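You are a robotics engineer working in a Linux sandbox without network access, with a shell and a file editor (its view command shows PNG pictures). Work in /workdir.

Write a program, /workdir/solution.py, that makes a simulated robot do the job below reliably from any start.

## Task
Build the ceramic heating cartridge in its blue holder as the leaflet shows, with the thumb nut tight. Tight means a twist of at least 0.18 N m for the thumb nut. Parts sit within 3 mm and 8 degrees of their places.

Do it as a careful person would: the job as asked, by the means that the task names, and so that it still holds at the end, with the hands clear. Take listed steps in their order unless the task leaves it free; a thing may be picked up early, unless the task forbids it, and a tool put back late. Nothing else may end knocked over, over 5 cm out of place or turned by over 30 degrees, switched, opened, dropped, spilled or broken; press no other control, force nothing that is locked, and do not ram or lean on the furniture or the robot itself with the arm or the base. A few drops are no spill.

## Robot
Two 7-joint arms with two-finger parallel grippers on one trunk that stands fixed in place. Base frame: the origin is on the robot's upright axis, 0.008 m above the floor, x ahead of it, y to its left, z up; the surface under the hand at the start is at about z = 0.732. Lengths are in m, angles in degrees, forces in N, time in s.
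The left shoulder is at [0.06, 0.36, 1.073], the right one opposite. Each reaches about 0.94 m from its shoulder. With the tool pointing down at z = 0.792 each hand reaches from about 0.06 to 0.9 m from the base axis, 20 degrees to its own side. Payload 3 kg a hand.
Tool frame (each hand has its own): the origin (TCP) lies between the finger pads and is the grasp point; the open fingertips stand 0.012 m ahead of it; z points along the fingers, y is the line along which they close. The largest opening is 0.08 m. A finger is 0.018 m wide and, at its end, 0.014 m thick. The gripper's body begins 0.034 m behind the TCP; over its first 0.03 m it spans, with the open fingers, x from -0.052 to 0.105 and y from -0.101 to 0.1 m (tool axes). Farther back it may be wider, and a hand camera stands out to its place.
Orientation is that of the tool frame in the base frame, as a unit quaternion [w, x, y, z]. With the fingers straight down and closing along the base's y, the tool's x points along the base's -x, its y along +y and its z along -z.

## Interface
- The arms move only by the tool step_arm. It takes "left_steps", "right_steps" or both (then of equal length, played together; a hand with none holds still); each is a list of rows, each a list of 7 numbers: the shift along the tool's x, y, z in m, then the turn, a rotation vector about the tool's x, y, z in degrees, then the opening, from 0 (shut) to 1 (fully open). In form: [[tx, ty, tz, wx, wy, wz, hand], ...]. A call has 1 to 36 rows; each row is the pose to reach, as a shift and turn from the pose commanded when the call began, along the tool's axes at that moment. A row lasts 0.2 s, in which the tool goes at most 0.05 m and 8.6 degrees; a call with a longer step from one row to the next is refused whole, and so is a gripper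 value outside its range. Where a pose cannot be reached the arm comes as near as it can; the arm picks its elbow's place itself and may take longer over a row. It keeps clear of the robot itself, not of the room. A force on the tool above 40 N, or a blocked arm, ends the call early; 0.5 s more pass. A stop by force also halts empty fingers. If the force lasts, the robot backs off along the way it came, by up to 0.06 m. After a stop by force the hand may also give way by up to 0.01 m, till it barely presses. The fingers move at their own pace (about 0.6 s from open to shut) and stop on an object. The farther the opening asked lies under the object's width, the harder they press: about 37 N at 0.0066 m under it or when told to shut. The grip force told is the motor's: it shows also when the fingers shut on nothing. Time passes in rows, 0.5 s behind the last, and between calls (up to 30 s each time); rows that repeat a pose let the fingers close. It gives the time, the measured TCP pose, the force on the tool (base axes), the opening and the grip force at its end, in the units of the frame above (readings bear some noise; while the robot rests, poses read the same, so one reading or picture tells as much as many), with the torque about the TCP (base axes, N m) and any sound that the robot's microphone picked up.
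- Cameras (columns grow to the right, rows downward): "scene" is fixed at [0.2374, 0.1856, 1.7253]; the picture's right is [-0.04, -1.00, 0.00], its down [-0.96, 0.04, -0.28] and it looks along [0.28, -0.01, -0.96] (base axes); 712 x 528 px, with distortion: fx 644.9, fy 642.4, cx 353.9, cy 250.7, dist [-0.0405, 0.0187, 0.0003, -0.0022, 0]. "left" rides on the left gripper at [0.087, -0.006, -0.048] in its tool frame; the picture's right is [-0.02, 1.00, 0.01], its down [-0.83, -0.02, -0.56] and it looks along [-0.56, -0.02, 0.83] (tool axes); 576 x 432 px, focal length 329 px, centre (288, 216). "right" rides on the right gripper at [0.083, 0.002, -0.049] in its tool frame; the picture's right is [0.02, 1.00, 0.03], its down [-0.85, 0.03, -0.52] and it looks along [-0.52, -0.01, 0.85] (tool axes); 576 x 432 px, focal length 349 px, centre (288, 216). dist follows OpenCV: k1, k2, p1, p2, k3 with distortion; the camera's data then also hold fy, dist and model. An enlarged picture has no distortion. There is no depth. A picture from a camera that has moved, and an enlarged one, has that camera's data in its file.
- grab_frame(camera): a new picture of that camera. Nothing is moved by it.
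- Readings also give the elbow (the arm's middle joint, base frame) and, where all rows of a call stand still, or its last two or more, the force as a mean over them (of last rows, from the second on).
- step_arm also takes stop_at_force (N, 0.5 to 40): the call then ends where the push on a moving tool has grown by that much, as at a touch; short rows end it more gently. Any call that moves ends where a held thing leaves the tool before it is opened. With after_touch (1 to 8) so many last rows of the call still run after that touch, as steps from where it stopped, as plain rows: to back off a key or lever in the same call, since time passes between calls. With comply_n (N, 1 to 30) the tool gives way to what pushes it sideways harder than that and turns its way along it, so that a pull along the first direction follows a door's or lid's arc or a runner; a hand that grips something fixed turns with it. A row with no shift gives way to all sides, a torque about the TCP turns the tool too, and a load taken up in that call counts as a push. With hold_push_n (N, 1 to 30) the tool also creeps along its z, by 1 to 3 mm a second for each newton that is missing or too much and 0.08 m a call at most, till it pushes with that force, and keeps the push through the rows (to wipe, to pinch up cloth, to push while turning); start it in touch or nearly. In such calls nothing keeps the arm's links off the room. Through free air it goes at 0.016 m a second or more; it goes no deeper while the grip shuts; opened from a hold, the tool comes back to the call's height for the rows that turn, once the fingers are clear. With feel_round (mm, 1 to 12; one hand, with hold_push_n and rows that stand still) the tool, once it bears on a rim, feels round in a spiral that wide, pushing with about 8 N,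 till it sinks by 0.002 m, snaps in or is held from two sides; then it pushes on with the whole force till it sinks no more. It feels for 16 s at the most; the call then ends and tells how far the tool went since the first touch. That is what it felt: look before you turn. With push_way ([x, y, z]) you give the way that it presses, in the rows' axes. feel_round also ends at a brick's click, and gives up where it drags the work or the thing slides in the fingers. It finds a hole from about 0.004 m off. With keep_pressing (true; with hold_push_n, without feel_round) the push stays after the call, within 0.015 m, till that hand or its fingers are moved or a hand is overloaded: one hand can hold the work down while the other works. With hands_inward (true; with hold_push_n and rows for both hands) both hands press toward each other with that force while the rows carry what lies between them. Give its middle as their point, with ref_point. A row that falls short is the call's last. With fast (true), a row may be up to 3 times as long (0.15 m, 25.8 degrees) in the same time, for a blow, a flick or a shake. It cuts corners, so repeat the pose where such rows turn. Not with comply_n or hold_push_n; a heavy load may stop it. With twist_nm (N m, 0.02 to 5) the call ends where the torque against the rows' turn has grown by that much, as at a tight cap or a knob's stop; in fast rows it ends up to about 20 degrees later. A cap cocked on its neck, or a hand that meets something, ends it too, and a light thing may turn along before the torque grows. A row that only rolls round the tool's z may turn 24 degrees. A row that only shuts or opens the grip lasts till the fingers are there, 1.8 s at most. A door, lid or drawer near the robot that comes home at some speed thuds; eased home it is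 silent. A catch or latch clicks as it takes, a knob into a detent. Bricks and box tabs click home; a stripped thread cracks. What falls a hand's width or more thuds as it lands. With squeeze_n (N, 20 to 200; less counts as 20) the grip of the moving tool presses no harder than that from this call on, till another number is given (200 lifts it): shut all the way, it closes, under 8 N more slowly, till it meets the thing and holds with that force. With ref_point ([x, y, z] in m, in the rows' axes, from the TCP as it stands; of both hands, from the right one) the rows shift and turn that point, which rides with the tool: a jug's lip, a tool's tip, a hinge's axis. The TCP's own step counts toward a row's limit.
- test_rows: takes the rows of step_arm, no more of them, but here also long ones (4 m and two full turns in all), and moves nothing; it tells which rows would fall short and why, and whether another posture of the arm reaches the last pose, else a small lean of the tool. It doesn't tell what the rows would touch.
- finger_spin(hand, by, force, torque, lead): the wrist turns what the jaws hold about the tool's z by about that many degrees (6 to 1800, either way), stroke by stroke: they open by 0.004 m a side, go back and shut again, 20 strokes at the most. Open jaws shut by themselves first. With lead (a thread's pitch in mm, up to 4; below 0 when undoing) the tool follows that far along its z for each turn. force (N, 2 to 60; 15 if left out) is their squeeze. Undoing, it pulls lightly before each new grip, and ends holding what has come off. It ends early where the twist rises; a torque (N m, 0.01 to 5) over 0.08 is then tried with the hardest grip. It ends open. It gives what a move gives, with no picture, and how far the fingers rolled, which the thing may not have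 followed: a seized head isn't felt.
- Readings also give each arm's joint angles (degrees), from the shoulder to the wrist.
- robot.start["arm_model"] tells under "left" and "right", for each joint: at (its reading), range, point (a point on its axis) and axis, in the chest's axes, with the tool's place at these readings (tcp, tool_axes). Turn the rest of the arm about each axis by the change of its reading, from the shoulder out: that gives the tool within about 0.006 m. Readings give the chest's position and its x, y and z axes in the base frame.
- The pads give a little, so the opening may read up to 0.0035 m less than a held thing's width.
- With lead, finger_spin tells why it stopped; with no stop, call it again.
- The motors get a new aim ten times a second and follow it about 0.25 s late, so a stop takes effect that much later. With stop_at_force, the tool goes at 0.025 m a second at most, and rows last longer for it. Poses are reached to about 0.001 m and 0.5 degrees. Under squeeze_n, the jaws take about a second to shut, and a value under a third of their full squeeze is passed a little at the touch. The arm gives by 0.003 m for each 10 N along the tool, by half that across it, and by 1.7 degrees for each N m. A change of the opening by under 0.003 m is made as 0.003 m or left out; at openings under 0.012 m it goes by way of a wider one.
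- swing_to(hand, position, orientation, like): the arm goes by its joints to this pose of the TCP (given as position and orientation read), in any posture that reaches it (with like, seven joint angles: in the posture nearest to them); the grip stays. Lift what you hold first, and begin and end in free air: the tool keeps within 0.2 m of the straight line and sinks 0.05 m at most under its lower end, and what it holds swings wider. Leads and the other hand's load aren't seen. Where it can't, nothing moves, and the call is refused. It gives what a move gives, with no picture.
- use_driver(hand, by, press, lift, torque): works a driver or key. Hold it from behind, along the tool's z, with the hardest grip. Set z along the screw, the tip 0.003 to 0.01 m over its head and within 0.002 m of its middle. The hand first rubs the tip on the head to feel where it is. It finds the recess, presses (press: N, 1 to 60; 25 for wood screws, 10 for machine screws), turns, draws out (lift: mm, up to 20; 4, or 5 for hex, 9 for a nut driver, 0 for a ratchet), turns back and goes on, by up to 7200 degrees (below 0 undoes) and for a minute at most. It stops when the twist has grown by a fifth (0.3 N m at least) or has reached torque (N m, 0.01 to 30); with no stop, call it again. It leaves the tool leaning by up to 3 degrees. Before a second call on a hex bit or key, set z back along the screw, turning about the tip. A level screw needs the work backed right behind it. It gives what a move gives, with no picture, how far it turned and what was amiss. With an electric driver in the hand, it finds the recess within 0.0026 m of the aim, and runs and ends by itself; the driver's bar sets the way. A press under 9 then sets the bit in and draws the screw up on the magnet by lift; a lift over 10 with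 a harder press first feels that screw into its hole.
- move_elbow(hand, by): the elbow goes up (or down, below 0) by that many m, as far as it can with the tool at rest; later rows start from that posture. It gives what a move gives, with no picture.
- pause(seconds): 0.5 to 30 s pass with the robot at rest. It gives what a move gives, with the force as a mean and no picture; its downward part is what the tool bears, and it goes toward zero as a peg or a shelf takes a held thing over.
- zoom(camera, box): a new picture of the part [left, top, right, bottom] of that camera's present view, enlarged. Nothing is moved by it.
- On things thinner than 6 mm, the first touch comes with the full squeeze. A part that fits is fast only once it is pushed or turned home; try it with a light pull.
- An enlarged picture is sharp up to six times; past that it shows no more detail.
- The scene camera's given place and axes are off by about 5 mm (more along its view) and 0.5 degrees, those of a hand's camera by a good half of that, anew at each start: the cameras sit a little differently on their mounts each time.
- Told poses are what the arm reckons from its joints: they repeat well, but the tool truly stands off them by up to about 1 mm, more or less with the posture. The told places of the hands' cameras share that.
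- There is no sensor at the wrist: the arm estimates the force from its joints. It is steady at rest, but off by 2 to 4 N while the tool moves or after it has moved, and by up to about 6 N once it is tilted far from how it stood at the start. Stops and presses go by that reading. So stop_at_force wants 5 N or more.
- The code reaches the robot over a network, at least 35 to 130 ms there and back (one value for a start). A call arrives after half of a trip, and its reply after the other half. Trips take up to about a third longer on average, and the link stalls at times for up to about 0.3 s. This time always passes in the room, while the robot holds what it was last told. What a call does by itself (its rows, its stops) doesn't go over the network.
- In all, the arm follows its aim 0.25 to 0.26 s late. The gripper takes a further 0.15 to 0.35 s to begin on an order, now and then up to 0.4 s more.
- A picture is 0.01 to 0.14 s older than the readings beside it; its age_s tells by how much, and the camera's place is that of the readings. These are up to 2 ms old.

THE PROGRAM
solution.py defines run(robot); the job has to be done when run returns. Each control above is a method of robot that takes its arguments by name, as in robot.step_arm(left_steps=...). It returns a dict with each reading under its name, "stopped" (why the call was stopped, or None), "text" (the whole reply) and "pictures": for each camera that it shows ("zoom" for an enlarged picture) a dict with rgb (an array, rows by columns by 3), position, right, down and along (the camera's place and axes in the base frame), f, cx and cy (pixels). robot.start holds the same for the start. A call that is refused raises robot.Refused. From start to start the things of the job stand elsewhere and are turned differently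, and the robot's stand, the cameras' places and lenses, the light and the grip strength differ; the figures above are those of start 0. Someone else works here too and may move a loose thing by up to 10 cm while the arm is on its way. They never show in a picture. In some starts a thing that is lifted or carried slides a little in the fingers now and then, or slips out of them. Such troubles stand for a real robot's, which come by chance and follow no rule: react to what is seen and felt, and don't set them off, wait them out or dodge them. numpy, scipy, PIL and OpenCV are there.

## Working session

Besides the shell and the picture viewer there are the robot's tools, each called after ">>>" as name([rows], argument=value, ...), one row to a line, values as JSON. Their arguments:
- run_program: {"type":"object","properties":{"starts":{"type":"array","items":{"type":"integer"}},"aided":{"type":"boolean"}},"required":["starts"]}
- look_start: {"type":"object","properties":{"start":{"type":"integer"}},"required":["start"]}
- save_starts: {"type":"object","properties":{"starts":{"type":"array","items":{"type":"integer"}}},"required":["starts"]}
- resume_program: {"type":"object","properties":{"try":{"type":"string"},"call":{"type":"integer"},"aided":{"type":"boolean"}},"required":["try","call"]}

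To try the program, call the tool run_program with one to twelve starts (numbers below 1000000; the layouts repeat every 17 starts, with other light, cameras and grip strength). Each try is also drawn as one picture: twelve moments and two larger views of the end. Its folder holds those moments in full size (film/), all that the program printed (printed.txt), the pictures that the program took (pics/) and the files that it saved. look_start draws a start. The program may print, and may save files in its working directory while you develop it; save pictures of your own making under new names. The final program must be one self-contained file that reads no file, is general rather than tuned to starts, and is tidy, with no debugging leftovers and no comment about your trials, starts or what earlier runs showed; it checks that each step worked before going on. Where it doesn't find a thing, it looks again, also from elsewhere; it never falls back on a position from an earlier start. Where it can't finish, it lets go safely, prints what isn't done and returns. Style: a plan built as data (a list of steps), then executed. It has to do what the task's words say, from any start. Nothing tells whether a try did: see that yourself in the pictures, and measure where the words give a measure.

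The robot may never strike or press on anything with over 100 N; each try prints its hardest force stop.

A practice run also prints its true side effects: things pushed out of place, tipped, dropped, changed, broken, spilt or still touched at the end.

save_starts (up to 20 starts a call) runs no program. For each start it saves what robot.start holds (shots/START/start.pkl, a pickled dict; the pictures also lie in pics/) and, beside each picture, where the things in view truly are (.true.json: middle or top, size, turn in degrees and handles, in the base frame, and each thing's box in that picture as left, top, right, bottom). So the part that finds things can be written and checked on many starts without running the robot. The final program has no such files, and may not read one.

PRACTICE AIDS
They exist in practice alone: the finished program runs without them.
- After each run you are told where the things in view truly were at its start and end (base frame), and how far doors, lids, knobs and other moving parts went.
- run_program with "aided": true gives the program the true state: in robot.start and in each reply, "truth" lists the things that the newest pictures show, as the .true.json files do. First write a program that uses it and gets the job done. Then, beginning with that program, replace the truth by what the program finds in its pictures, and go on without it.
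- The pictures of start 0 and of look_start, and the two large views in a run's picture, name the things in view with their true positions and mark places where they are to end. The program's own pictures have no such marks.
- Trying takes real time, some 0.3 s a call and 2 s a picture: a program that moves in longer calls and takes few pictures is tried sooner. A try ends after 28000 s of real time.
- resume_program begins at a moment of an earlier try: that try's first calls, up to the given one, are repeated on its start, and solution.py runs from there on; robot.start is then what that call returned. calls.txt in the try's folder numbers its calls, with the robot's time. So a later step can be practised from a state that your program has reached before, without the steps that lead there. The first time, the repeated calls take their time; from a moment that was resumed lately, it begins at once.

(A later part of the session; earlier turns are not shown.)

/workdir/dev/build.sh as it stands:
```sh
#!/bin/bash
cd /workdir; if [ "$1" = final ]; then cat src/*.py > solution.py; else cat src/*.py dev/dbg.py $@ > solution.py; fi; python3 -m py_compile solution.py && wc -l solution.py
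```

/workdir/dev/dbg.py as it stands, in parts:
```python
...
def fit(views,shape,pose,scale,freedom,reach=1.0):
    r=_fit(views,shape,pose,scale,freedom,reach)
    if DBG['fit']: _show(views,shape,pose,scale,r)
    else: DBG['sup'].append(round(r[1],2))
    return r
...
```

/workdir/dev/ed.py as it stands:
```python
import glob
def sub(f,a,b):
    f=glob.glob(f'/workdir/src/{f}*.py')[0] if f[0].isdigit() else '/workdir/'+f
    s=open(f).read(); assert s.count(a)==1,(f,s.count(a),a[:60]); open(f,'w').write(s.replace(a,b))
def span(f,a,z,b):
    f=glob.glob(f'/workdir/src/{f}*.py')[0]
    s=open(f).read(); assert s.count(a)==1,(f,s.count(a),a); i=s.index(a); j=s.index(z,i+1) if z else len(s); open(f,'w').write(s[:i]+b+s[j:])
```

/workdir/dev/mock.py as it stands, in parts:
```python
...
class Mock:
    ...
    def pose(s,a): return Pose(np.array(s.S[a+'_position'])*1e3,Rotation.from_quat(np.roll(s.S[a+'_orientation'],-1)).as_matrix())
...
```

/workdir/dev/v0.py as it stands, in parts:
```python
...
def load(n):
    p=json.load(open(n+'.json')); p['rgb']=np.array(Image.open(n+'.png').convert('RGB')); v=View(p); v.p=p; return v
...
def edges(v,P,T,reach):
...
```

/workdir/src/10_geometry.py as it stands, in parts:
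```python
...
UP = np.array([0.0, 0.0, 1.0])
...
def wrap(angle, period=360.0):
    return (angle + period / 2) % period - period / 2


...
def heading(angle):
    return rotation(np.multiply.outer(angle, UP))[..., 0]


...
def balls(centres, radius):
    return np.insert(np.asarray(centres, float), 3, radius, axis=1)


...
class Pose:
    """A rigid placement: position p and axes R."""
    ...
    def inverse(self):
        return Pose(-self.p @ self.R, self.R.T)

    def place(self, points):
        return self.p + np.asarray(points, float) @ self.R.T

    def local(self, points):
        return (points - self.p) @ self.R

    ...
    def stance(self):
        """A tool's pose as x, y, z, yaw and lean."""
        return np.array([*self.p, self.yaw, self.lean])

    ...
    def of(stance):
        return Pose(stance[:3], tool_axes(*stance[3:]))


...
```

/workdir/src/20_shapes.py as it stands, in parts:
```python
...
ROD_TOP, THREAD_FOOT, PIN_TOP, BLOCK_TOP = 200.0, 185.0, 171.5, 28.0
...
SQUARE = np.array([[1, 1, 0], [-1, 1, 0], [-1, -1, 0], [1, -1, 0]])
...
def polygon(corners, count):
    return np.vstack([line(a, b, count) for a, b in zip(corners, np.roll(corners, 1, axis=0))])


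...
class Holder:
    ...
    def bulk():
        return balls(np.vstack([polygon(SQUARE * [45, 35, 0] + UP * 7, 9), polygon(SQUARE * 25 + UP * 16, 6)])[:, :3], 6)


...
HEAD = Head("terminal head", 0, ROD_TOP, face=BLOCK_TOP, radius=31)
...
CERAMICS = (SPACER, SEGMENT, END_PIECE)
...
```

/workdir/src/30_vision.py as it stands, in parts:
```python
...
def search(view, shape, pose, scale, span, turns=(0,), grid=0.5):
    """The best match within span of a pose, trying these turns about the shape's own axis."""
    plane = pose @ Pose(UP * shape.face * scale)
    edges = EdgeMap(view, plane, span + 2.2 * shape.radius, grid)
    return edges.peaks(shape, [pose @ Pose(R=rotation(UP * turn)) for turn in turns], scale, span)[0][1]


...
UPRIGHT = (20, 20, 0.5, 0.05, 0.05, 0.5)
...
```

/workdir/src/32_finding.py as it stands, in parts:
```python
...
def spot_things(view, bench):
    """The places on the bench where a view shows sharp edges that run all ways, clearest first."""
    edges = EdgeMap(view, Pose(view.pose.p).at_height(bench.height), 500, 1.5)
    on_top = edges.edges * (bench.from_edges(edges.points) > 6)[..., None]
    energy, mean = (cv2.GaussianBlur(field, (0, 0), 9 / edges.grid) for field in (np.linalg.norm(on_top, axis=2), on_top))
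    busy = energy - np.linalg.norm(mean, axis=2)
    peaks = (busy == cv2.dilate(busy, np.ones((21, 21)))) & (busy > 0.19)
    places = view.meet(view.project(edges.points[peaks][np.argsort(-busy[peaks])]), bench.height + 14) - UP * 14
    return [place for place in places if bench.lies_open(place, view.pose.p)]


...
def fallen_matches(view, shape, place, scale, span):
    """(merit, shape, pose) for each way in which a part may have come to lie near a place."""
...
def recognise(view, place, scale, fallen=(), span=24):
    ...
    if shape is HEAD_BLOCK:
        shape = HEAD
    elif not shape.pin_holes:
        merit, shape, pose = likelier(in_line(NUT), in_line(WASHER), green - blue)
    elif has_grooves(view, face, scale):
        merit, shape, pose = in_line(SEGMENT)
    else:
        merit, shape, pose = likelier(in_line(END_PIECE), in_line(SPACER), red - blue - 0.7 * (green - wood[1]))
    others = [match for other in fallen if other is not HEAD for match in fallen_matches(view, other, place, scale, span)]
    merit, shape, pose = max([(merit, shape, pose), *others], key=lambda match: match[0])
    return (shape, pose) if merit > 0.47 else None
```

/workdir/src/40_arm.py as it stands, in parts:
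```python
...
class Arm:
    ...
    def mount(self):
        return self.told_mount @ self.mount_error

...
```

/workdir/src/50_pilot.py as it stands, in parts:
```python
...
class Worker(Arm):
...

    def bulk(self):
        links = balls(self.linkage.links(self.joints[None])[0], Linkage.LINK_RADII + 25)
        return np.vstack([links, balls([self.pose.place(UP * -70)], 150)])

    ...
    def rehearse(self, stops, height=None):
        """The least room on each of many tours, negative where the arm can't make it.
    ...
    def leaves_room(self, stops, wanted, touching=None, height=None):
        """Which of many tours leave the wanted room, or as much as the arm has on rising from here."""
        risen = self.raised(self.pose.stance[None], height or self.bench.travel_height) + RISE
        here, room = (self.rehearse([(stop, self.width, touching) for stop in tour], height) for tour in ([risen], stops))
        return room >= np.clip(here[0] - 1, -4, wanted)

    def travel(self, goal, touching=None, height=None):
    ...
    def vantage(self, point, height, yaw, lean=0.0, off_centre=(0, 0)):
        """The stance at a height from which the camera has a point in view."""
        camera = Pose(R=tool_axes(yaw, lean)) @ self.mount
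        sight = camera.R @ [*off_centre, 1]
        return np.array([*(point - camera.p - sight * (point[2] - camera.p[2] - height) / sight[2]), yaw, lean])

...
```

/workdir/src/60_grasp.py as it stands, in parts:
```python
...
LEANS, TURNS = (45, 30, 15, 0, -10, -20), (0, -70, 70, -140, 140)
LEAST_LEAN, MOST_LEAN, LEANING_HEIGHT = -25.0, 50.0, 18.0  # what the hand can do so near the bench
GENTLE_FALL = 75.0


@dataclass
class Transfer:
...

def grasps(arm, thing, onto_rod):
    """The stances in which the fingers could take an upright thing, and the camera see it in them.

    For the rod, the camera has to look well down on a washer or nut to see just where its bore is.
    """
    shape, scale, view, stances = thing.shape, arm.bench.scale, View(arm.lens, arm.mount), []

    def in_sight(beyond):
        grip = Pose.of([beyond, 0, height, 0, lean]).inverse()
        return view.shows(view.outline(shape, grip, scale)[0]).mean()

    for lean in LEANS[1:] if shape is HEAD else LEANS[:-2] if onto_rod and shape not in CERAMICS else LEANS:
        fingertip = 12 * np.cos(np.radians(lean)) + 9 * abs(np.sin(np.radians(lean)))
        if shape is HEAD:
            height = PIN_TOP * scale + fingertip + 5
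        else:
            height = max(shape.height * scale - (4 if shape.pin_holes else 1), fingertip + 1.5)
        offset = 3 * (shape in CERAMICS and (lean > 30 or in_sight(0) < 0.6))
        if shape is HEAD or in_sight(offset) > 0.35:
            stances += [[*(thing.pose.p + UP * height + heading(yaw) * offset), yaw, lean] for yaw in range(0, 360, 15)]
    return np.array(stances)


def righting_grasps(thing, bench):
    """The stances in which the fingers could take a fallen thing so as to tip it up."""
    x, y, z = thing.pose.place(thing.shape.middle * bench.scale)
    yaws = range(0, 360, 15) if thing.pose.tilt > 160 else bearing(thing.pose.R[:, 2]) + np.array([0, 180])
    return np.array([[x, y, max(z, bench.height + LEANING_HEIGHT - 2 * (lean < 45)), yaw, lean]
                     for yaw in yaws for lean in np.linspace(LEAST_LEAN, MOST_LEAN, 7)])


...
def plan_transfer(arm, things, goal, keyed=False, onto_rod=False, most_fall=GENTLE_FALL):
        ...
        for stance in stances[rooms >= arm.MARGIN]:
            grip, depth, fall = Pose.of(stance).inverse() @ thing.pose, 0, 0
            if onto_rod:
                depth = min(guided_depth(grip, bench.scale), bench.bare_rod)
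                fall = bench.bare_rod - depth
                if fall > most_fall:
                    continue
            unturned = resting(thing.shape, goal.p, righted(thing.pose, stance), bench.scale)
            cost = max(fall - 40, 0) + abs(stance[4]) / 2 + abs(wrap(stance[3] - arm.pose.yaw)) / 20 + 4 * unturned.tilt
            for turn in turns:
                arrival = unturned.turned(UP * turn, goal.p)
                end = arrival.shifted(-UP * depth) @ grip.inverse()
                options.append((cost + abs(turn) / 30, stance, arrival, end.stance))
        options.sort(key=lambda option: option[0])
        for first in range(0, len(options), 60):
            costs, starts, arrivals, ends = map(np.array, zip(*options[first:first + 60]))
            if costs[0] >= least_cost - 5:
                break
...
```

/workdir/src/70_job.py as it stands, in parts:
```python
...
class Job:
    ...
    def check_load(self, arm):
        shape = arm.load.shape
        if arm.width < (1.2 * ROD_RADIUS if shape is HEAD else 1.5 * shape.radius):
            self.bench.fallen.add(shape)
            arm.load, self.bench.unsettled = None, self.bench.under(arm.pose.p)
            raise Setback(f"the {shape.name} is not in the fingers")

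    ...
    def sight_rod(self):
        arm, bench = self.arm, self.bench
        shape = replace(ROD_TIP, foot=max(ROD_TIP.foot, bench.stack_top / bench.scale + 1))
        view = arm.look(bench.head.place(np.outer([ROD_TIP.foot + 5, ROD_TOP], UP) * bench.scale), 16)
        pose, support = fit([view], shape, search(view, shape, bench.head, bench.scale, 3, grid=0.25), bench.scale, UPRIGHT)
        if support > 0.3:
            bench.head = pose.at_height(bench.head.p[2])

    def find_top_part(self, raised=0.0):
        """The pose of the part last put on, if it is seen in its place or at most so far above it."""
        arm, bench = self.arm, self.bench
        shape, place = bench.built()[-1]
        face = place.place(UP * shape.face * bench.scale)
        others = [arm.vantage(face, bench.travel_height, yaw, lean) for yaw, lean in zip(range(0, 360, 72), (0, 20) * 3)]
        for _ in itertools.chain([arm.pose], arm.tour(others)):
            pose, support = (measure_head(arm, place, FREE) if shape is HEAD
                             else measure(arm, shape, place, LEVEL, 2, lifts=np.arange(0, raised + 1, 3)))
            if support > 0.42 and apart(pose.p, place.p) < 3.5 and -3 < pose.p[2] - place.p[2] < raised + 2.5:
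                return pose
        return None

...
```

```bash
cd /workdir && cat > /tmp/e.py <<'E'
import sys; sys.path.insert(0,'dev')
from ed import *
span('60','def grasps(arm','def righting_grasps','''def grasps(arm, thing, onto_rod):
    """The stances in which the fingers could take an upright thing.

    For the rod, the camera has to look well down on a washer or nut to see just where its bore is.
    """
    shape, scale, stances = thing.shape, arm.bench.scale, []
    for lean in LEANS[1:] if shape is HEAD else LEANS[:-2] if onto_rod and shape not in CERAMICS else LEANS:
        fingertip = 12 * np.cos(np.radians(lean)) + 9 * abs(np.sin(np.radians(lean)))
        if shape is HEAD:
            height = PIN_TOP * scale + fingertip + 5
        else:
            height = max(shape.height * scale - (4 if shape.pin_holes else 1), fingertip + 1.5)
        cut_off = arm.in_sight(shape, Pose.of([0, 0, height, 0, lean]).inverse()) < 0.6
        offset = 3 if shape in CERAMICS and (lean > 30 or cut_off) else 0
        stances += [[*(thing.pose.p + UP * height + heading(yaw) * offset), yaw, lean] for yaw in range(0, 360, 15)]
    return np.array(stances)


''')
sub('50','''    def bulk(self):
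        links =''','''    def in_sight(self, shape, grip):
        """The share of a held part's outline that lies above the lower edge of this hand's picture."""
        outline = shape.outline(grip.local(self.mount.p) / self.bench.scale)[:, :3] * self.bench.scale
        _, down, ahead = self.mount.local(grip.place(outline)).T
        return np.mean(self.lens["cy"] + self.lens["f"] * down / ahead < len(self.lens["rgb"]) - 2)

    def bulk(self):
        links =''')
sub('60','''            cost = max(fall - 40, 0) + abs(stance[4]) / 2 + abs(wrap(stance[3] - arm.pose.yaw)) / 20 + 4 * unturned.tilt
''','''            cost = (max(fall - 40, 0) + abs(stance[4]) / 2 + abs(wrap(stance[3] - arm.pose.yaw)) / 20
                    + 4 * unturned.tilt + 60 * (thing.upright and arm.in_sight(thing.shape, grip) < LEAST_SIGHT))
''')
sub('60','GENTLE_FALL = 75.0\n','GENTLE_FALL = 75.0\nLEAST_SIGHT = 0.33\n')
sub('70','''        shape = arm.load.shape
        slides =''','''        shape = arm.load.shape
        if arm.in_sight(shape, arm.grip) < LEAST_SIGHT:
            return
        slides =''')
E
python3 /tmp/e.py; awk 'length>120{print FILENAME": "FNR": "length}' src/*.py; python3 -m pyflakes --version; dev/build.sh; (OMP_NUM_THREADS=1 timeout 500 python3 dev/mock.py 15 1 2>&1 | tail -5) & (OMP_NUM_THREADS=1 timeout 500 python3 dev/mock.py 2 0 2>&1 | tail -5); wait; head -30 dev/mock.py; tail -20 dev/mock.py
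```

```text
src/20_shapes.py: 188: 121
src/32_finding.py: 76: 122
src/32_finding.py: 141: 122
src/50_pilot.py: 103: 122
src/70_job.py: 287: 124
src/70_job.py: 296: 121
1948 solution.py
(22, 1) ter0 whi45 whi45 wou45 wou0 wou0 wou0 bro0 thi0 thu15 rows 879 bad 0 12s
(23, 1) ter0 whi45 whi45 wou45 wou0 wou0 wou0 bro-10 thi0 thu15 rows 881 bad 0 13s
(25, 1) ter0 whi45 whi45 wou45 wou0 wou15 wou15 bro-20 thi30 thu30 rows 875 bad 0 19s
(24, 1) ter-20 >Rwhi0 >Rwhi0 whi45 FAIL neither hand can get at the white spacer [([149.0, 4.0], [786.0, 30.0])] rows 327 bad 0 37s
(26, 1) ter0 whi45 whi45 wou45 wou0 wou0 wou-10 bro-10 thi0 thu0 rows 919 bad 0 12s
(22, 0) ter0 whi45 whi45 wou45 wou0 wou0 wou15 bro0 thi0 thu0 rows 846 bad 0 13s
(23, 0) ter0 whi45 whi45 wou45 wou0 wou0 wou-10 bro-10 thi0 thu15 rows 905 bad 0 16s
(25, 0) ter0 whi45 whi45 wou45 wou0 wou0 >Lwou45 >Lwou45 wou0 bro0 thi0 thu0 rows 948 bad 0 19s
(26, 0) ter0 whi45 whi45 wou45 wou45 wou0 wou-10 bro-10 thi0 thu0 rows 968 bad 0 6s
(24, 0) ter0 >Lwhi30 >Lwhi30 whi45 >Rwhi0 >Rwhi0 whi45 wou45 wou0 wou-20 wou-10 bro0 thi0 thu0 rows 1126 bad 0 44s
"""offline planner test with perfect vision"""
exec(open('/workdir/dev/lib.py').read())
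cv2.setNumThreads(1)
from multiprocessing import Pool
import os
OUT=pickle.load(open('/tmp/out.pkl','rb'))
def world(s):
    f=f'/tmp/world{s}.pkl'
    if not os.path.exists(f):
        D=data(s); V=[mkview(r) for r in D['wide']]
        B=Bench([]); B.holder=Pose(*OUT[s][:2]); B.scale=OUT[s][2]; B.height=B.holder.p[2]; B.left_edge,B.front_edge=350,300
        pickle.dump((D['start'],D['truth'],find_fixtures(V,B)),open(f,'wb'))
    return pickle.load(open(f,'rb'))
class Mock:
    def __init__(s,start):
        s.start=start; s.S=dict(start); ch=Pose(np.array(start['chest position'])*1e3); s.rows=0; s.bad=0
        s.K={a:Linkage(start['arm_model'][a],ch,a) for a in('left','right')}
    def pose(s,a): return Pose(np.array(s.S[a+'_position'])*1e3,Rotation.from_quat(np.roll(s.S[a+'_orientation'],-1)).as_matrix())
    def grab_frame(s,camera):
        c=s.pose(camera)@Pose([87,0,-48],Rotation.from_matrix(np.array([[0,1,0],[-.83,0,-.56],[-.56,0,.83]]).T).as_matrix())
        return {'pictures':{camera:dict(position=c.p/1e3,right=c.R[:,0],down=c.R[:,1],along=c.R[:,2],f=340,cx=288,cy=216,rgb=np.zeros((8,8,3)))}}
    def step_arm(s,**k):
        a='left' if 'left_steps' in k else 'right'; P0=s.pose(a); q=np.array([s.S[a+'_joint angles']])
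        for r in k[a+'_steps']:
            P=P0@Pose(np.array(r[:3])*1e3,rotation(r[3:6])); q,ok=s.K[a].follow(q,P.p[None],P.R[None]); s.rows+=1
            s.bad+=np.linalg.norm(s.K[a].forward(q)[2][0]-P.p)>1
        s.S.update({a+'_position':P.p/1e3,a+'_orientation':np.roll(Rotation.from_matrix(P.R).as_quat(),1),a+'_joint angles':q[0],a+'_width':r[6]*.08 or s.w/1e3,'stopped':None}); return s.S
    def swing_to(s,hand,like,**k): s.S[hand+'_joint angles']=like; return s.S
    def finger_spin(s,**k): return {**s.S,'stopped':'twist'}
    def pause(s,**k): return s.S
            for _ in range(20):
                p=t.pose.p+heading(rng.uniform(0,360))*rng.uniform(30,100); O=B.obstacles(but=t.pose.p)
                if (apart(O,p)-O[:,3]).min()>t.shape.radius+8 and B.from_edges(p)>30: t.pose=Pose(p,t.pose.R); break
    notes=[]; G=globals(); pt=PT
    def plan(arm,things,*a,**k):
        r=pt(arm,things,*a,**k)
        if r: R.w=5.6 if r.thing.shape is HEAD else r.thing.shape.radius*2; notes.append(('' if k.get('onto_rod') or k.get('keyed') else '>'+arm.side[0].upper())+'!'*('most_fall' in k)+r.thing.shape.name[:3]+'%d'%r.grasp[4])
        return r
    G['plan_transfer']=plan; G['calibrate']=lambda *a:None; G['measure']=lambda arm,shape,pose,*a,**k:(pose,1.)
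    Job.confirm=lambda *a:True; Job.check_grip=lambda *a:None; Job.sight_rod=lambda *a:None; Job.top_part_sits=lambda *a:True
    t0=time.time(); J.helper.glide(J.helper.home,SURVEY_HEIGHT); J.arm.glide(np.array([*B.holder.p[:2],1060,-40,0]),1060)
    for shape in [HEAD,*STACK]:
        try: J.seat_head() if shape is HEAD else J.thread(shape)
        except Setback as e:
            notes.append(f'FAIL {e} '+str([(np.round([-(t.pose.p-B.holder.p)@B.front,(t.pose.p-B.holder.p)@B.left]).tolist(),t.pose.p[:2].round().tolist()) for t in B.all_of(shape)])); break
    print(a,' '.join(notes),'rows',R.rows,'bad',R.bad,'%.0fs'%(time.time()-t0),flush=True)
    return J if __name__!='__main__' else None
PT=plan_transfer
if __name__=='__main__':
    with Pool(2) as P: P.map(sim,[(s,int(k)) for k in sys.argv[1:] for s in range(10,27)],1)
python3.13: No module named pyflakes
```

```bash
cd /workdir && sed -i 's/np.zeros((8,8,3))/np.zeros((432,576,3))/' dev/mock.py && cat > /tmp/e.py <<'E'
import sys; sys.path.insert(0,'dev')
from ed import *
sub('20','''        return balls(np.vstack([polygon(SQUARE * [45, 35, 0] + UP * 7, 9), polygon(SQUARE * 25 + UP * 16, 6)])[:, :3], 6)
''','''        plate, pocket = polygon(SQUARE * [45, 35, 0] + UP * 7, 9), polygon(SQUARE * 25 + UP * 16, 6)
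        return balls(np.vstack([plate, pocket])[:, :3], 6)
''')
sub('32','''    energy, mean = (cv2.GaussianBlur(field, (0, 0), 9 / edges.grid) for field in (np.linalg.norm(on_top, axis=2), on_top))
    busy = energy - np.linalg.norm(mean, axis=2)
''','''    blur = functools.partial(cv2.GaussianBlur, ksize=(0, 0), sigmaX=9 / edges.grid)
    busy = blur(np.linalg.norm(on_top, axis=2)) - np.linalg.norm(blur(on_top), axis=2)
''')
sub('32','''    others = [match for other in fallen if other is not HEAD for match in fallen_matches(view, other, place, scale, span)]
''','''    others = [match for kind in fallen if kind is not HEAD for match in fallen_matches(view, kind, place, scale, span)]
''')
sub('50','''        here, room = (self.rehearse([(stop, self.width, touching) for stop in tour], height) for tour in ([risen], stops))
''','''        here, room = (self.rehearse([(stop, self.width, touching) for stop in tour], height)
                      for tour in ([risen], stops))
''')
sub('70','''        pose, support = fit([view], shape, search(view, shape, bench.head, bench.scale, 3, grid=0.25), bench.scale, UPRIGHT)
''','''        guess = search(view, shape, bench.head, bench.scale, 3, grid=0.25)
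        pose, support = fit([view], shape, guess, bench.scale, UPRIGHT)
''')
sub('70','''        others = [arm.vantage(face, bench.travel_height, yaw, lean) for yaw, lean in zip(range(0, 360, 72), (0, 20) * 3)]
''','''        others = [arm.vantage(face, bench.travel_height, 72 * number, 20 * (number % 2)) for number in range(5)]
''')
E
python3 /tmp/e.py; awk 'length>120{print FILENAME": "FNR": "length}' src/*.py; dev/build.sh
```

```text
1951 solution.py
```

>>> run_program(starts=[115,116,117,118,119,120,121,122,123,124,125,126])

```text
start 115: the program ran to its end; ended at 773 s after 519 calls; force stops 0; side effects: none; picture: runs/032_start115/film.png
truly, at the start (base frame, m): terminal head middle [0.668, 0.412, 0.854], turned -24.0 degrees; white spacer middle [0.502, 0.449, 0.758], turned -9.0 degrees; white spacer middle [0.42, -0.065, 0.758], turned -78.0 degrees; wound segment middle [0.423, 0.307, 0.758], turned -152.0 degrees; wound segment middle [0.713, 0.312, 0.758], turned -154.0 degrees; wound segment middle [0.634, 0.154, 0.758], turned 147.0 degrees; wound segment middle [0.568, -0.091, 0.758], turned 123.0 degrees; brown end piece middle [0.442, 0.168, 0.756], turned -11.0 degrees; thick washer middle [0.451, 0.03, 0.751], turned -61.0 degrees; thumb nut middle [0.416, 0.221, 0.756], turned 103.0 degrees
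truly, at the end (base frame, m): terminal head middle [0.553, 0.237, 0.862], turned -93.0 degrees; white spacer middle [0.554, 0.237, 0.82], turned 86.0 degrees; white spacer middle [0.553, 0.237, 0.797], turned -94.0 degrees; wound segment middle [0.553, 0.237, 0.891], turned -93.0 degrees; wound segment middle [0.553, 0.236, 0.915], turned -93.0 degrees; wound segment middle [0.554, 0.237, 0.844], turned 86.0 degrees; wound segment middle [0.553, 0.237, 0.868], turned 86.0 degrees; brown end piece middle [0.553, 0.237, 0.936], turned -93.0 degrees; thick washer middle [0.553, 0.236, 0.95], turned -63.0 degrees; thumb nut middle [0.553, 0.237, 0.964], turned 83.0 degrees; round cover middle [0.672, -0.395, 0.908], turned -91.0 degrees; small boiler middle [0.682, -0.396, 0.82], turned -91.0 degrees
The thumb nut withstands 0.44 N m.

start 116: the program ran to its end; ended at 719 s after 498 calls; force stops 0; side effects: none; picture: runs/032_start116/film.png
truly, at the start (base frame, m): terminal head middle [0.57, 0.3, 0.837], turned 6.0 degrees; white spacer middle [0.437, 0.231, 0.752], turned 98.0 degrees; white spacer middle [0.472, 0.29, 0.752], turned 171.0 degrees; wound segment middle [0.55, -0.086, 0.752], turned -86.0 degrees; wound segment middle [0.592, 0.084, 0.752], turned -34.0 degrees; wound segment middle [0.624, -0.029, 0.752], turned -167.0 degrees; wound segment middle [0.538, 0.045, 0.752], turned 130.0 degrees; brown end piece middle [0.713, 0.311, 0.75], turned 84.0 degrees; thick washer middle [0.679, 0.151, 0.745], turned -148.0 degrees; thumb nut middle [0.56, 0.362, 0.75], turned 109.0 degrees; copper short element middle [0.81, -0.216, 0.806], turned -87.0 degrees
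truly, at the end (base frame, m): terminal head middle [0.57, 0.203, 0.845], turned 91.0 degrees; white spacer middle [0.57, 0.203, 0.786], turned 93.0 degrees; white spacer middle [0.571, 0.203, 0.807], turned -90.0 degrees; wound segment middle [0.57, 0.203, 0.828], turned -90.0 degrees; wound segment middle [0.571, 0.203, 0.849], turned -90.0 degrees; wound segment middle [0.57, 0.203, 0.87], turned -90.0 degrees; wound segment middle [0.571, 0.203, 0.891], turned 90.0 degrees; brown end piece middle [0.571, 0.202, 0.91], turned 90.0 degrees; thick washer middle [0.57, 0.203, 0.923], turned -150.0 degrees; thumb nut middle [0.57, 0.203, 0.935], turned -115.0 degrees; round cover middle [0.73, -0.42, 0.903], turned -87.0 degrees; small boiler middle [0.74, -0.42, 0.816], turned -87.0 degrees
Trouble with 'put a white spacer on the rod': the white spacer is not in the fingers
Trouble with 'put a wound segment on the rod': the left arm was stopped on its way: stopped in row 4 (left hand): the held thing left the tool; the commanded pose is now the measured one
The thumb nut withstands 0.43 N m.

start 117: the program ran to its end; ended at 732 s after 503 calls; force stops 0; side effects: none; picture: runs/032_start117/film.png
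truly, at the start (base frame, m): terminal head middle [0.599, 0.609, 0.841], turned 152.0 degrees; white spacer middle [0.757, 0.208, 0.752], turned -164.0 degrees; white spacer middle [0.601, 0.261, 0.752], turned 168.0 degrees; wound segment middle [0.663, 0.438, 0.752], turned -11.0 degrees; wound segment middle [0.453, 0.298, 0.752], turned 152.0 degrees; wound segment middle [0.448, 0.613, 0.752], turned -172.0 degrees; wound segment middle [0.638, 0.126, 0.752], turned -20.0 degrees; brown end piece middle [0.661, 0.279, 0.75], turned -98.0 degrees; thick washer middle [0.576, 0.486, 0.745], turned -34.0 degrees; thumb nut middle [0.438, 0.392, 0.75], turned -19.0 degrees; cartridge leaflet middle [0.855, 0.393, 0.875], turned -76.0 degrees
truly, at the end (base frame, m): terminal head middle [0.564, 0.355, 0.849], turned 103.0 degrees; white spacer middle [0.565, 0.355, 0.81], turned -77.0 degrees; white spacer middle [0.564, 0.355, 0.788], turned -77.0 degrees; wound segment middle [0.565, 0.355, 0.876], turned -78.0 degrees; wound segment middle [0.564, 0.354, 0.832], turned 102.0 degrees; wound segment middle [0.565, 0.354, 0.898], turned 102.0 degrees; wound segment middle [0.565, 0.354, 0.854], turned -78.0 degrees; brown end piece middle [0.565, 0.355, 0.918], turned -78.0 degrees; thick washer middle [0.565, 0.354, 0.931], turned -37.0 degrees; thumb nut middle [0.564, 0.355, 0.944], turned 159.0 degrees
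The thumb nut withstands 0.23 N m.

start 118: the program ran to its end; ended at 692 s after 465 calls; force stops 0; side effects: none; picture: runs/032_start118/film.png
truly, at the start (base frame, m): terminal head middle [0.775, 0.106, 0.834], turned 85.0 degrees; white spacer middle [0.636, 0.204, 0.746], turned -118.0 degrees; white spacer middle [0.402, 0.005, 0.746], turned 81.0 degrees; wound segment middle [0.6, -0.057, 0.746], turned 14.0 degrees; wound segment middle [0.523, 0.101, 0.746], turned 127.0 degrees; wound segment middle [0.799, -0.183, 0.746], turned -45.0 degrees; wound segment middle [0.457, 0.15, 0.746], turned -34.0 degrees; brown end piece middle [0.723, 0.026, 0.745], turned 140.0 degrees; thick washer middle [0.507, -0.144, 0.74], turned 65.0 degrees; thumb nut middle [0.582, 0.336, 0.745], turned 164.0 degrees; copper short element middle [0.771, -0.385, 0.803], turned -98.0 degrees; round cover middle [0.653, -0.57, 0.905], turned -98.0 degrees; small boiler middle [0.664, -0.571, 0.813], turned -98.0 degrees
truly, at the end (base frame, m): terminal head middle [0.615, 0.073, 0.842], turned 80.0 degrees; white spacer middle [0.616, 0.073, 0.782], turned -100.0 degrees; white spacer middle [0.616, 0.073, 0.803], turned 79.0 degrees; wound segment middle [0.616, 0.073, 0.846], turned 79.0 degrees; wound segment middle [0.616, 0.072, 0.868], turned 80.0 degrees; wound segment middle [0.616, 0.073, 0.889], turned -100.0 degrees; wound segment middle [0.616, 0.073, 0.825], turned 79.0 degrees; brown end piece middle [0.616, 0.073, 0.909], turned 79.0 degrees; thick washer middle [0.616, 0.073, 0.922], turned 65.0 degrees; thumb nut middle [0.615, 0.073, 0.934], turned 76.0 degrees; round cover middle [0.653, -0.57, 0.905], turned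 -98.0 degrees; small boiler middle [0.664, -0.571, 0.813], turned -98.0 degrees; copper short element middle [0.771, -0.385, 0.803], turned -98.0 degrees
The thumb nut withstands 0.49 N m.

start 119: the program ran to its end; ended at 670 s after 457 calls; force stops 0; side effects: none; picture: runs/032_start119/film.png
truly, at the start (base frame, m): terminal head middle [0.581, 0.374, 0.832], turned 145.0 degrees; white spacer middle [0.455, 0.035, 0.743], turned -6.0 degrees; white spacer middle [0.549, -0.019, 0.743], turned -20.0 degrees; wound segment middle [0.642, 0.276, 0.743], turned -119.0 degrees; wound segment middle [0.456, 0.297, 0.743], turned -61.0 degrees; wound segment middle [0.594, 0.135, 0.743], turned -146.0 degrees; wound segment middle [0.675, 0.063, 0.743], turned 99.0 degrees; brown end piece middle [0.417, 0.139, 0.741], turned 7.0 degrees; thick washer middle [0.763, -0.013, 0.736], turned 139.0 degrees; thumb nut middle [0.679, 0.158, 0.741], turned 83.0 degrees; copper short element middle [0.776, -0.208, 0.798], turned -88.0 degrees; round cover middle [0.694, -0.411, 0.898], turned -88.0 degrees; small boiler middle [0.705, -0.411, 0.808], turned -88.0 degrees
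truly, at the end (base frame, m): terminal head middle [0.539, 0.213, 0.841], turned 90.0 degrees; white spacer middle [0.539, 0.214, 0.801], turned -90.0 degrees; white spacer middle [0.54, 0.214, 0.779], turned -90.0 degrees; wound segment middle [0.54, 0.213, 0.867], turned -90.0 degrees; wound segment middle [0.539, 0.213, 0.845], turned -91.0 degrees; wound segment middle [0.539, 0.213, 0.889], turned -90.0 degrees; wound segment middle [0.539, 0.213, 0.823], turned 90.0 degrees; brown end piece middle [0.539, 0.213, 0.91], turned -91.0 degrees; thick washer middle [0.539, 0.213, 0.923], turned 132.0 degrees; thumb nut middle [0.539, 0.213, 0.936], turned 162.0 degrees; round cover middle [0.694, -0.411, 0.898], turned -88.0 degrees; small boiler middle [0.705, -0.411, 0.808], turned -88.0 degrees; cartridge leaflet middle [0.851, 0.294, 0.868], turned -84.0 degrees
Trouble with 'seat the terminal head in the holder': the terminal head is not in the fingers
The thumb nut withstands 0.41 N m.

start 120: the program ran to its end; ended at 816 s after 565 calls; force stops 0; side effects: none; picture: runs/032_start120/film.png
truly, at the start (base frame, m): terminal head middle [0.487, 0.299, 0.844], turned 32.0 degrees; white spacer middle [0.526, 0.437, 0.749], turned 0.0 degrees; white spacer middle [0.652, 0.352, 0.749], turned -136.0 degrees; wound segment middle [0.445, 0.01, 0.749], turned -142.0 degrees; wound segment middle [0.585, 0.115, 0.749], turned 157.0 degrees; wound segment middle [0.445, 0.42, 0.749], turned -104.0 degrees; wound segment middle [0.631, 0.146, 0.749], turned -117.0 degrees; brown end piece middle [0.588, 0.486, 0.747], turned -3.0 degrees; thick washer middle [0.708, 0.016, 0.742], turned 120.0 degrees; cartridge leaflet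 middle [0.847, 0.398, 0.88], turned -79.0 degrees
truly, at the end (base frame, m): terminal head middle [0.58, 0.317, 0.852], turned 99.0 degrees; white spacer middle [0.58, 0.316, 0.787], turned -81.0 degrees; white spacer middle [0.58, 0.316, 0.811], turned -81.0 degrees; wound segment middle [0.58, 0.317, 0.834], turned -81.0 degrees; wound segment middle [0.58, 0.316, 0.904], turned 98.0 degrees; wound segment middle [0.58, 0.316, 0.881], turned -81.0 degrees; wound segment middle [0.581, 0.316, 0.857], turned -82.0 degrees; brown end piece middle [0.58, 0.316, 0.925], turned -79.0 degrees; thick washer middle [0.581, 0.316, 0.939], turned 116.0 degrees; thumb nut middle [0.58, 0.317, 0.953], turned -96.0 degrees; cartridge leaflet middle [0.847, 0.398, 0.88], turned -79.0 degrees
Trouble with 'put a thumb nut on the rod': the thumb nut is not in the fingers
The thumb nut withstands 0.23 N m.

start 121: the program ran to its end; ended at 921 s after 868 calls; force stops 0; side effects: none; picture: runs/032_start121/film.png
truly, at the start (base frame, m): terminal head middle [0.452, 0.193, 0.834], turned 123.0 degrees; white spacer middle [0.613, -0.2, 0.742], turned 119.0 degrees; white spacer middle [0.587, 0.015, 0.742], turned 167.0 degrees; wound segment middle [0.416, 0.141, 0.742], turned 167.0 degrees; wound segment middle [0.494, -0.156, 0.742], turned -136.0 degrees; wound segment middle [0.509, 0.124, 0.742], turned -106.0 degrees; wound segment middle [0.652, 0.436, 0.742], turned 6.0 degrees; brown end piece middle [0.691, 0.251, 0.74], turned -175.0 degrees; thick washer middle [0.691, 0.142, 0.735], turned 58.0 degrees; thumb nut middle [0.683, 0.324, 0.74], turned 81.0 degrees; copper short element middle [0.767, -0.294, 0.796], turned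 -99.0 degrees; round cover middle [0.647, -0.477, 0.895], turned -99.0 degrees
truly, at the end (base frame, m): terminal head middle [0.618, 0.165, 0.842], turned 80.0 degrees; white spacer middle [0.617, 0.166, 0.779], turned 80.0 degrees; white spacer middle [0.618, 0.165, 0.802], turned 81.0 degrees; wound segment middle [0.618, 0.166, 0.847], turned -100.0 degrees; wound segment middle [0.577, 0.38, 0.742], turned 30.0 degrees; wound segment middle [0.617, 0.165, 0.87], turned -100.0 degrees; wound segment middle [0.618, 0.166, 0.824], turned -99.0 degrees; brown end piece middle [0.691, 0.251, 0.74], turned -175.0 degrees; thick washer middle [0.691, 0.142, 0.735], turned 58.0 degrees; round cover middle [0.647, -0.477, 0.895], turned -99.0 degrees; small boiler middle [0.657, -0.479, 0.806], turned -99.0 degrees; cartridge leaflet middle [0.939, 0.195, 0.871], turned -96.0 degrees; copper short element middle [0.767, -0.294, 0.796], turned -99.0 degrees
Trouble with 'put a wound segment on the rod': the left arm was stopped on its way: stopped in row 6 (left hand): the held thing left the tool; the commanded pose is now the measured one
Trouble with 'put a wound segment on the rod': the wound segment is not in the fingers
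Trouble with 'put a wound segment on the rod': the wound segment could not be picked up
Trouble with 'put a wound segment on the rod': the wound segment could not be picked up
Trouble with 'put a wound segment on the rod': the wound segment could not be picked up
Trouble with 'put a wound segment on the rod': the wound segment could not be picked up
Not done: put a wound segment on the rod; put a brown end piece on the rod; put a thick washer on the rod; put a thumb nut on the rod; screw the thumb nut tight; take the hands away

start 122: the program ran to its end; ended at 681 s after 440 calls; force stops 0; side effects: none; picture: runs/032_start122/film.png
truly, at the start (base frame, m): terminal head middle [0.639, 0.379, 0.841], turned -13.0 degrees; white spacer middle [0.454, 0.081, 0.756], turned -14.0 degrees; white spacer middle [0.691, 0.321, 0.756], turned 24.0 degrees; wound segment middle [0.449, 0.169, 0.756], turned -91.0 degrees; wound segment middle [0.576, -0.037, 0.756], turned 111.0 degrees; wound segment middle [0.717, 0.091, 0.756], turned -148.0 degrees; wound segment middle [0.739, 0.005, 0.756], turned -53.0 degrees; brown end piece middle [0.741, 0.231, 0.755], turned -18.0 degrees; thick washer middle [0.676, 0.184, 0.75], turned -59.0 degrees; thumb nut middle [0.661, 0.074, 0.755], turned -155.0 degrees; copper short element middle [0.804, -0.274, 0.815], turned -94.0 degrees
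truly, at the end (base frame, m): terminal head middle [0.611, 0.169, 0.848], turned -96.0 degrees; white spacer middle [0.611, 0.169, 0.79], turned -96.0 degrees; white spacer middle [0.611, 0.168, 0.811], turned 84.0 degrees; wound segment middle [0.611, 0.169, 0.852], turned -96.0 degrees; wound segment middle [0.611, 0.168, 0.832], turned 84.0 degrees; wound segment middle [0.611, 0.169, 0.894], turned -96.0 degrees; wound segment middle [0.611, 0.168, 0.873], turned -96.0 degrees; brown end piece middle [0.611, 0.169, 0.913], turned -96.0 degrees; thick washer middle [0.611, 0.169, 0.925], turned -62.0 degrees; thumb nut middle [0.611, 0.169, 0.937], turned -26.0 degrees; round cover middle [0.701, -0.468, 0.919], turned -94.0 degrees; small boiler middle [0.712, -0.469, 0.825], turned -94.0 degrees
The thumb nut withstands 0.45 N m.

start 123: the program ran to its end; ended at 647 s after 437 calls; force stops 0; side effects: none; picture: runs/032_start123/film.png
truly, at the start (base frame, m): terminal head middle [0.71, 0.404, 0.832], turned -155.0 degrees; white spacer middle [0.7, 0.234, 0.745], turned 126.0 degrees; white spacer middle [0.576, 0.053, 0.745], turned 150.0 degrees; wound segment middle [0.672, 0.484, 0.745], turned -108.0 degrees; wound segment middle [0.542, 0.466, 0.745], turned -116.0 degrees; wound segment middle [0.594, -0.019, 0.745], turned 168.0 degrees; wound segment middle [0.487, 0.245, 0.745], turned 68.0 degrees; brown end piece middle [0.543, 0.361, 0.743], turned 126.0 degrees; thick washer middle [0.409, 0.075, 0.738], turned 29.0 degrees; thumb nut middle [0.723, 0.096, 0.743], turned 99.0 degrees; copper short element middle [0.814, -0.205, 0.8], turned -90.0 degrees; cartridge leaflet middle [0.905, 0.252, 0.876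], turned -85.0 degrees
truly, at the end (base frame, m): terminal head middle [0.595, 0.225, 0.84], turned -92.0 degrees; white spacer middle [0.595, 0.225, 0.801], turned 91.0 degrees; white spacer middle [0.595, 0.225, 0.78], turned 89.0 degrees; wound segment middle [0.596, 0.225, 0.866], turned -93.0 degrees; wound segment middle [0.595, 0.225, 0.845], turned -96.0 degrees; wound segment middle [0.596, 0.225, 0.823], turned 87.0 degrees; wound segment middle [0.596, 0.224, 0.888], turned 87.0 degrees; brown end piece middle [0.596, 0.225, 0.908], turned 87.0 degrees; thick washer middle [0.595, 0.225, 0.921], turned 26.0 degrees; thumb nut middle [0.595, 0.225, 0.933], turned 5.0 degrees; round cover middle [0.724, -0.405, 0.901], turned -90.0 degrees; small boiler middle [0.735, -0.405, 0.81], turned -90.0 degrees
Trouble with 'put a wound segment on the rod': the wound segment is not in the fingers
The thumb nut withstands 0.41 N m.

start 124: the program ran to its end; ended at 645 s after 476 calls; force stops 0; side effects: none; picture: runs/032_start124/film.png
truly, at the start (base frame, m): terminal head middle [0.666, 0.293, 0.845], turned -27.0 degrees; white spacer middle [0.599, 0.028, 0.758], turned 140.0 degrees; white spacer middle [0.472, 0.362, 0.758], turned -71.0 degrees; wound segment middle [0.36, -0.082, 0.758], turned -65.0 degrees; wound segment middle [0.564, -0.033, 0.758], turned -3.0 degrees; wound segment middle [0.566, 0.36, 0.758], turned -144.0 degrees; wound segment middle [0.695, 0.112, 0.758], turned -52.0 degrees; brown end piece middle [0.735, 0.378, 0.756], turned -150.0 degrees; thick washer middle [0.659, -0.043, 0.751], turned 167.0 degrees; thumb nut middle [0.406, 0.13, 0.756], turned 48.0 degrees; copper short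 element middle [0.762, -0.276, 0.815], turned -96.0 degrees; cartridge leaflet middle [0.871, 0.03, 0.872], turned -90.0 degrees; small boiler middle [0.664, -0.468, 0.825], turned -96.0 degrees
truly, at the end (base frame, m): terminal head middle [0.584, 0.173, 0.853], turned -98.0 degrees; white spacer middle [0.584, 0.173, 0.815], turned 82.0 degrees; white spacer middle [0.584, 0.173, 0.793], turned -98.0 degrees; wound segment middle [0.585, 0.173, 0.836], turned -99.0 degrees; wound segment middle [0.585, 0.172, 0.858], turned 82.0 degrees; wound segment middle [0.584, 0.173, 0.879], turned -98.0 degrees; wound segment middle [0.585, 0.173, 0.901], turned -98.0 degrees; brown end piece middle [0.585, 0.172, 0.921], turned -98.0 degrees; thick washer middle [0.584, 0.172, 0.933], turned 165.0 degrees; thumb nut middle [0.584, 0.173, 0.946], turned 83.0 degrees; round cover middle [0.653, -0.467, 0.918], turned -96.0 degrees; small boiler middle [0.664, -0.468, 0.825], turned -96.0 degrees; copper short element middle [0.762, -0.276, 0.815], turned -96.0 degrees
The thumb nut withstands 0.41 N m.

start 125: the program ran to its end; ended at 617 s after 444 calls; force stops 0; side effects: none; picture: runs/032_start125/film.png
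truly, at the start (base frame, m): terminal head middle [0.517, 0.45, 0.836], turned 70.0 degrees; white spacer middle [0.542, 0.193, 0.746], turned -138.0 degrees; white spacer middle [0.666, 0.256, 0.746], turned 178.0 degrees; wound segment middle [0.457, 0.244, 0.746], turned -128.0 degrees; wound segment middle [0.416, 0.45, 0.746], turned -18.0 degrees; wound segment middle [0.639, 0.026, 0.746], turned -172.0 degrees; wound segment middle [0.598, 0.526, 0.746], turned -32.0 degrees; brown end piece middle [0.814, 0.124, 0.744], turned 5.0 degrees; thick washer middle [0.576, 0.084, 0.739], turned 123.0 degrees; thumb nut middle [0.711, 0.296, 0.744], turned 66.0 degrees; copper short element middle [0.876, -0.029, 0.803], turned -76.0 degrees
truly, at the end (base frame, m): terminal head middle [0.556, 0.332, 0.844], turned 102.0 degrees; brown end piece middle [0.556, 0.332, 0.913], turned -78.0 degrees; thick washer middle [0.556, 0.332, 0.926], turned 120.0 degrees; thumb nut middle [0.556, 0.332, 0.939], turned -13.0 degrees
The thumb nut withstands 0.40 N m.

start 126: the program ran to its end; ended at 796 s after 496 calls; force stops 0; side effects: none; picture: runs/032_start126/film.png
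truly, at the start (base frame, m): terminal head middle [0.707, 0.321, 0.843], turned 66.0 degrees; white spacer middle [0.738, 0.033, 0.756], turned 140.0 degrees; white spacer middle [0.723, -0.222, 0.756], turned 104.0 degrees; wound segment middle [0.742, 0.122, 0.756], turned 75.0 degrees; wound segment middle [0.632, -0.074, 0.756], turned -64.0 degrees; wound segment middle [0.69, 0.185, 0.756], turned -88.0 degrees; wound segment middle [0.737, -0.078, 0.756], turned 2.0 degrees; brown end piece middle [0.62, -0.144, 0.754], turned -106.0 degrees; thick washer middle [0.391, -0.101, 0.749], turned 158.0 degrees; thumb nut middle [0.451, -0.009, 0.754], turned 100.0 degrees; copper short element middle [0.78, -0.406, 0.81], turned -101.0 degrees; small boiler middle [0.666, -0.589, 0.82], turned -101.0 degrees; cartridge leaflet middle [0.94, 0.01, 0.887], turned -97.0 degrees
truly, at the end (base frame, m): terminal head middle [0.642, 0.057, 0.851], turned -103.0 degrees; white spacer middle [0.642, 0.056, 0.791], turned -103.0 degrees; white spacer middle [0.642, 0.056, 0.812], turned 77.0 degrees; wound segment middle [0.642, 0.057, 0.877], turned 76.0 degrees; wound segment middle [0.642, 0.056, 0.834], turned -103.0 degrees; wound segment middle [0.642, 0.057, 0.856], turned -104.0 degrees; wound segment middle [0.641, 0.056, 0.899], turned 77.0 degrees; brown end piece middle [0.641, 0.056, 0.918], turned -103.0 degrees; thick washer middle [0.642, 0.056, 0.931], turned 153.0 degrees; thumb nut middle [0.642, 0.057, 0.944], turned -64.0 degrees; round cover middle [0.655, -0.587, 0.909], turned -101.0 degrees; small boiler middle [0.666, -0.589, 0.82], turned -101.0 degrees; copper short element middle [0.78, -0.406, 0.81], turned -101.0 degrees
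The thumb nut withstands 0.47 N m.
```

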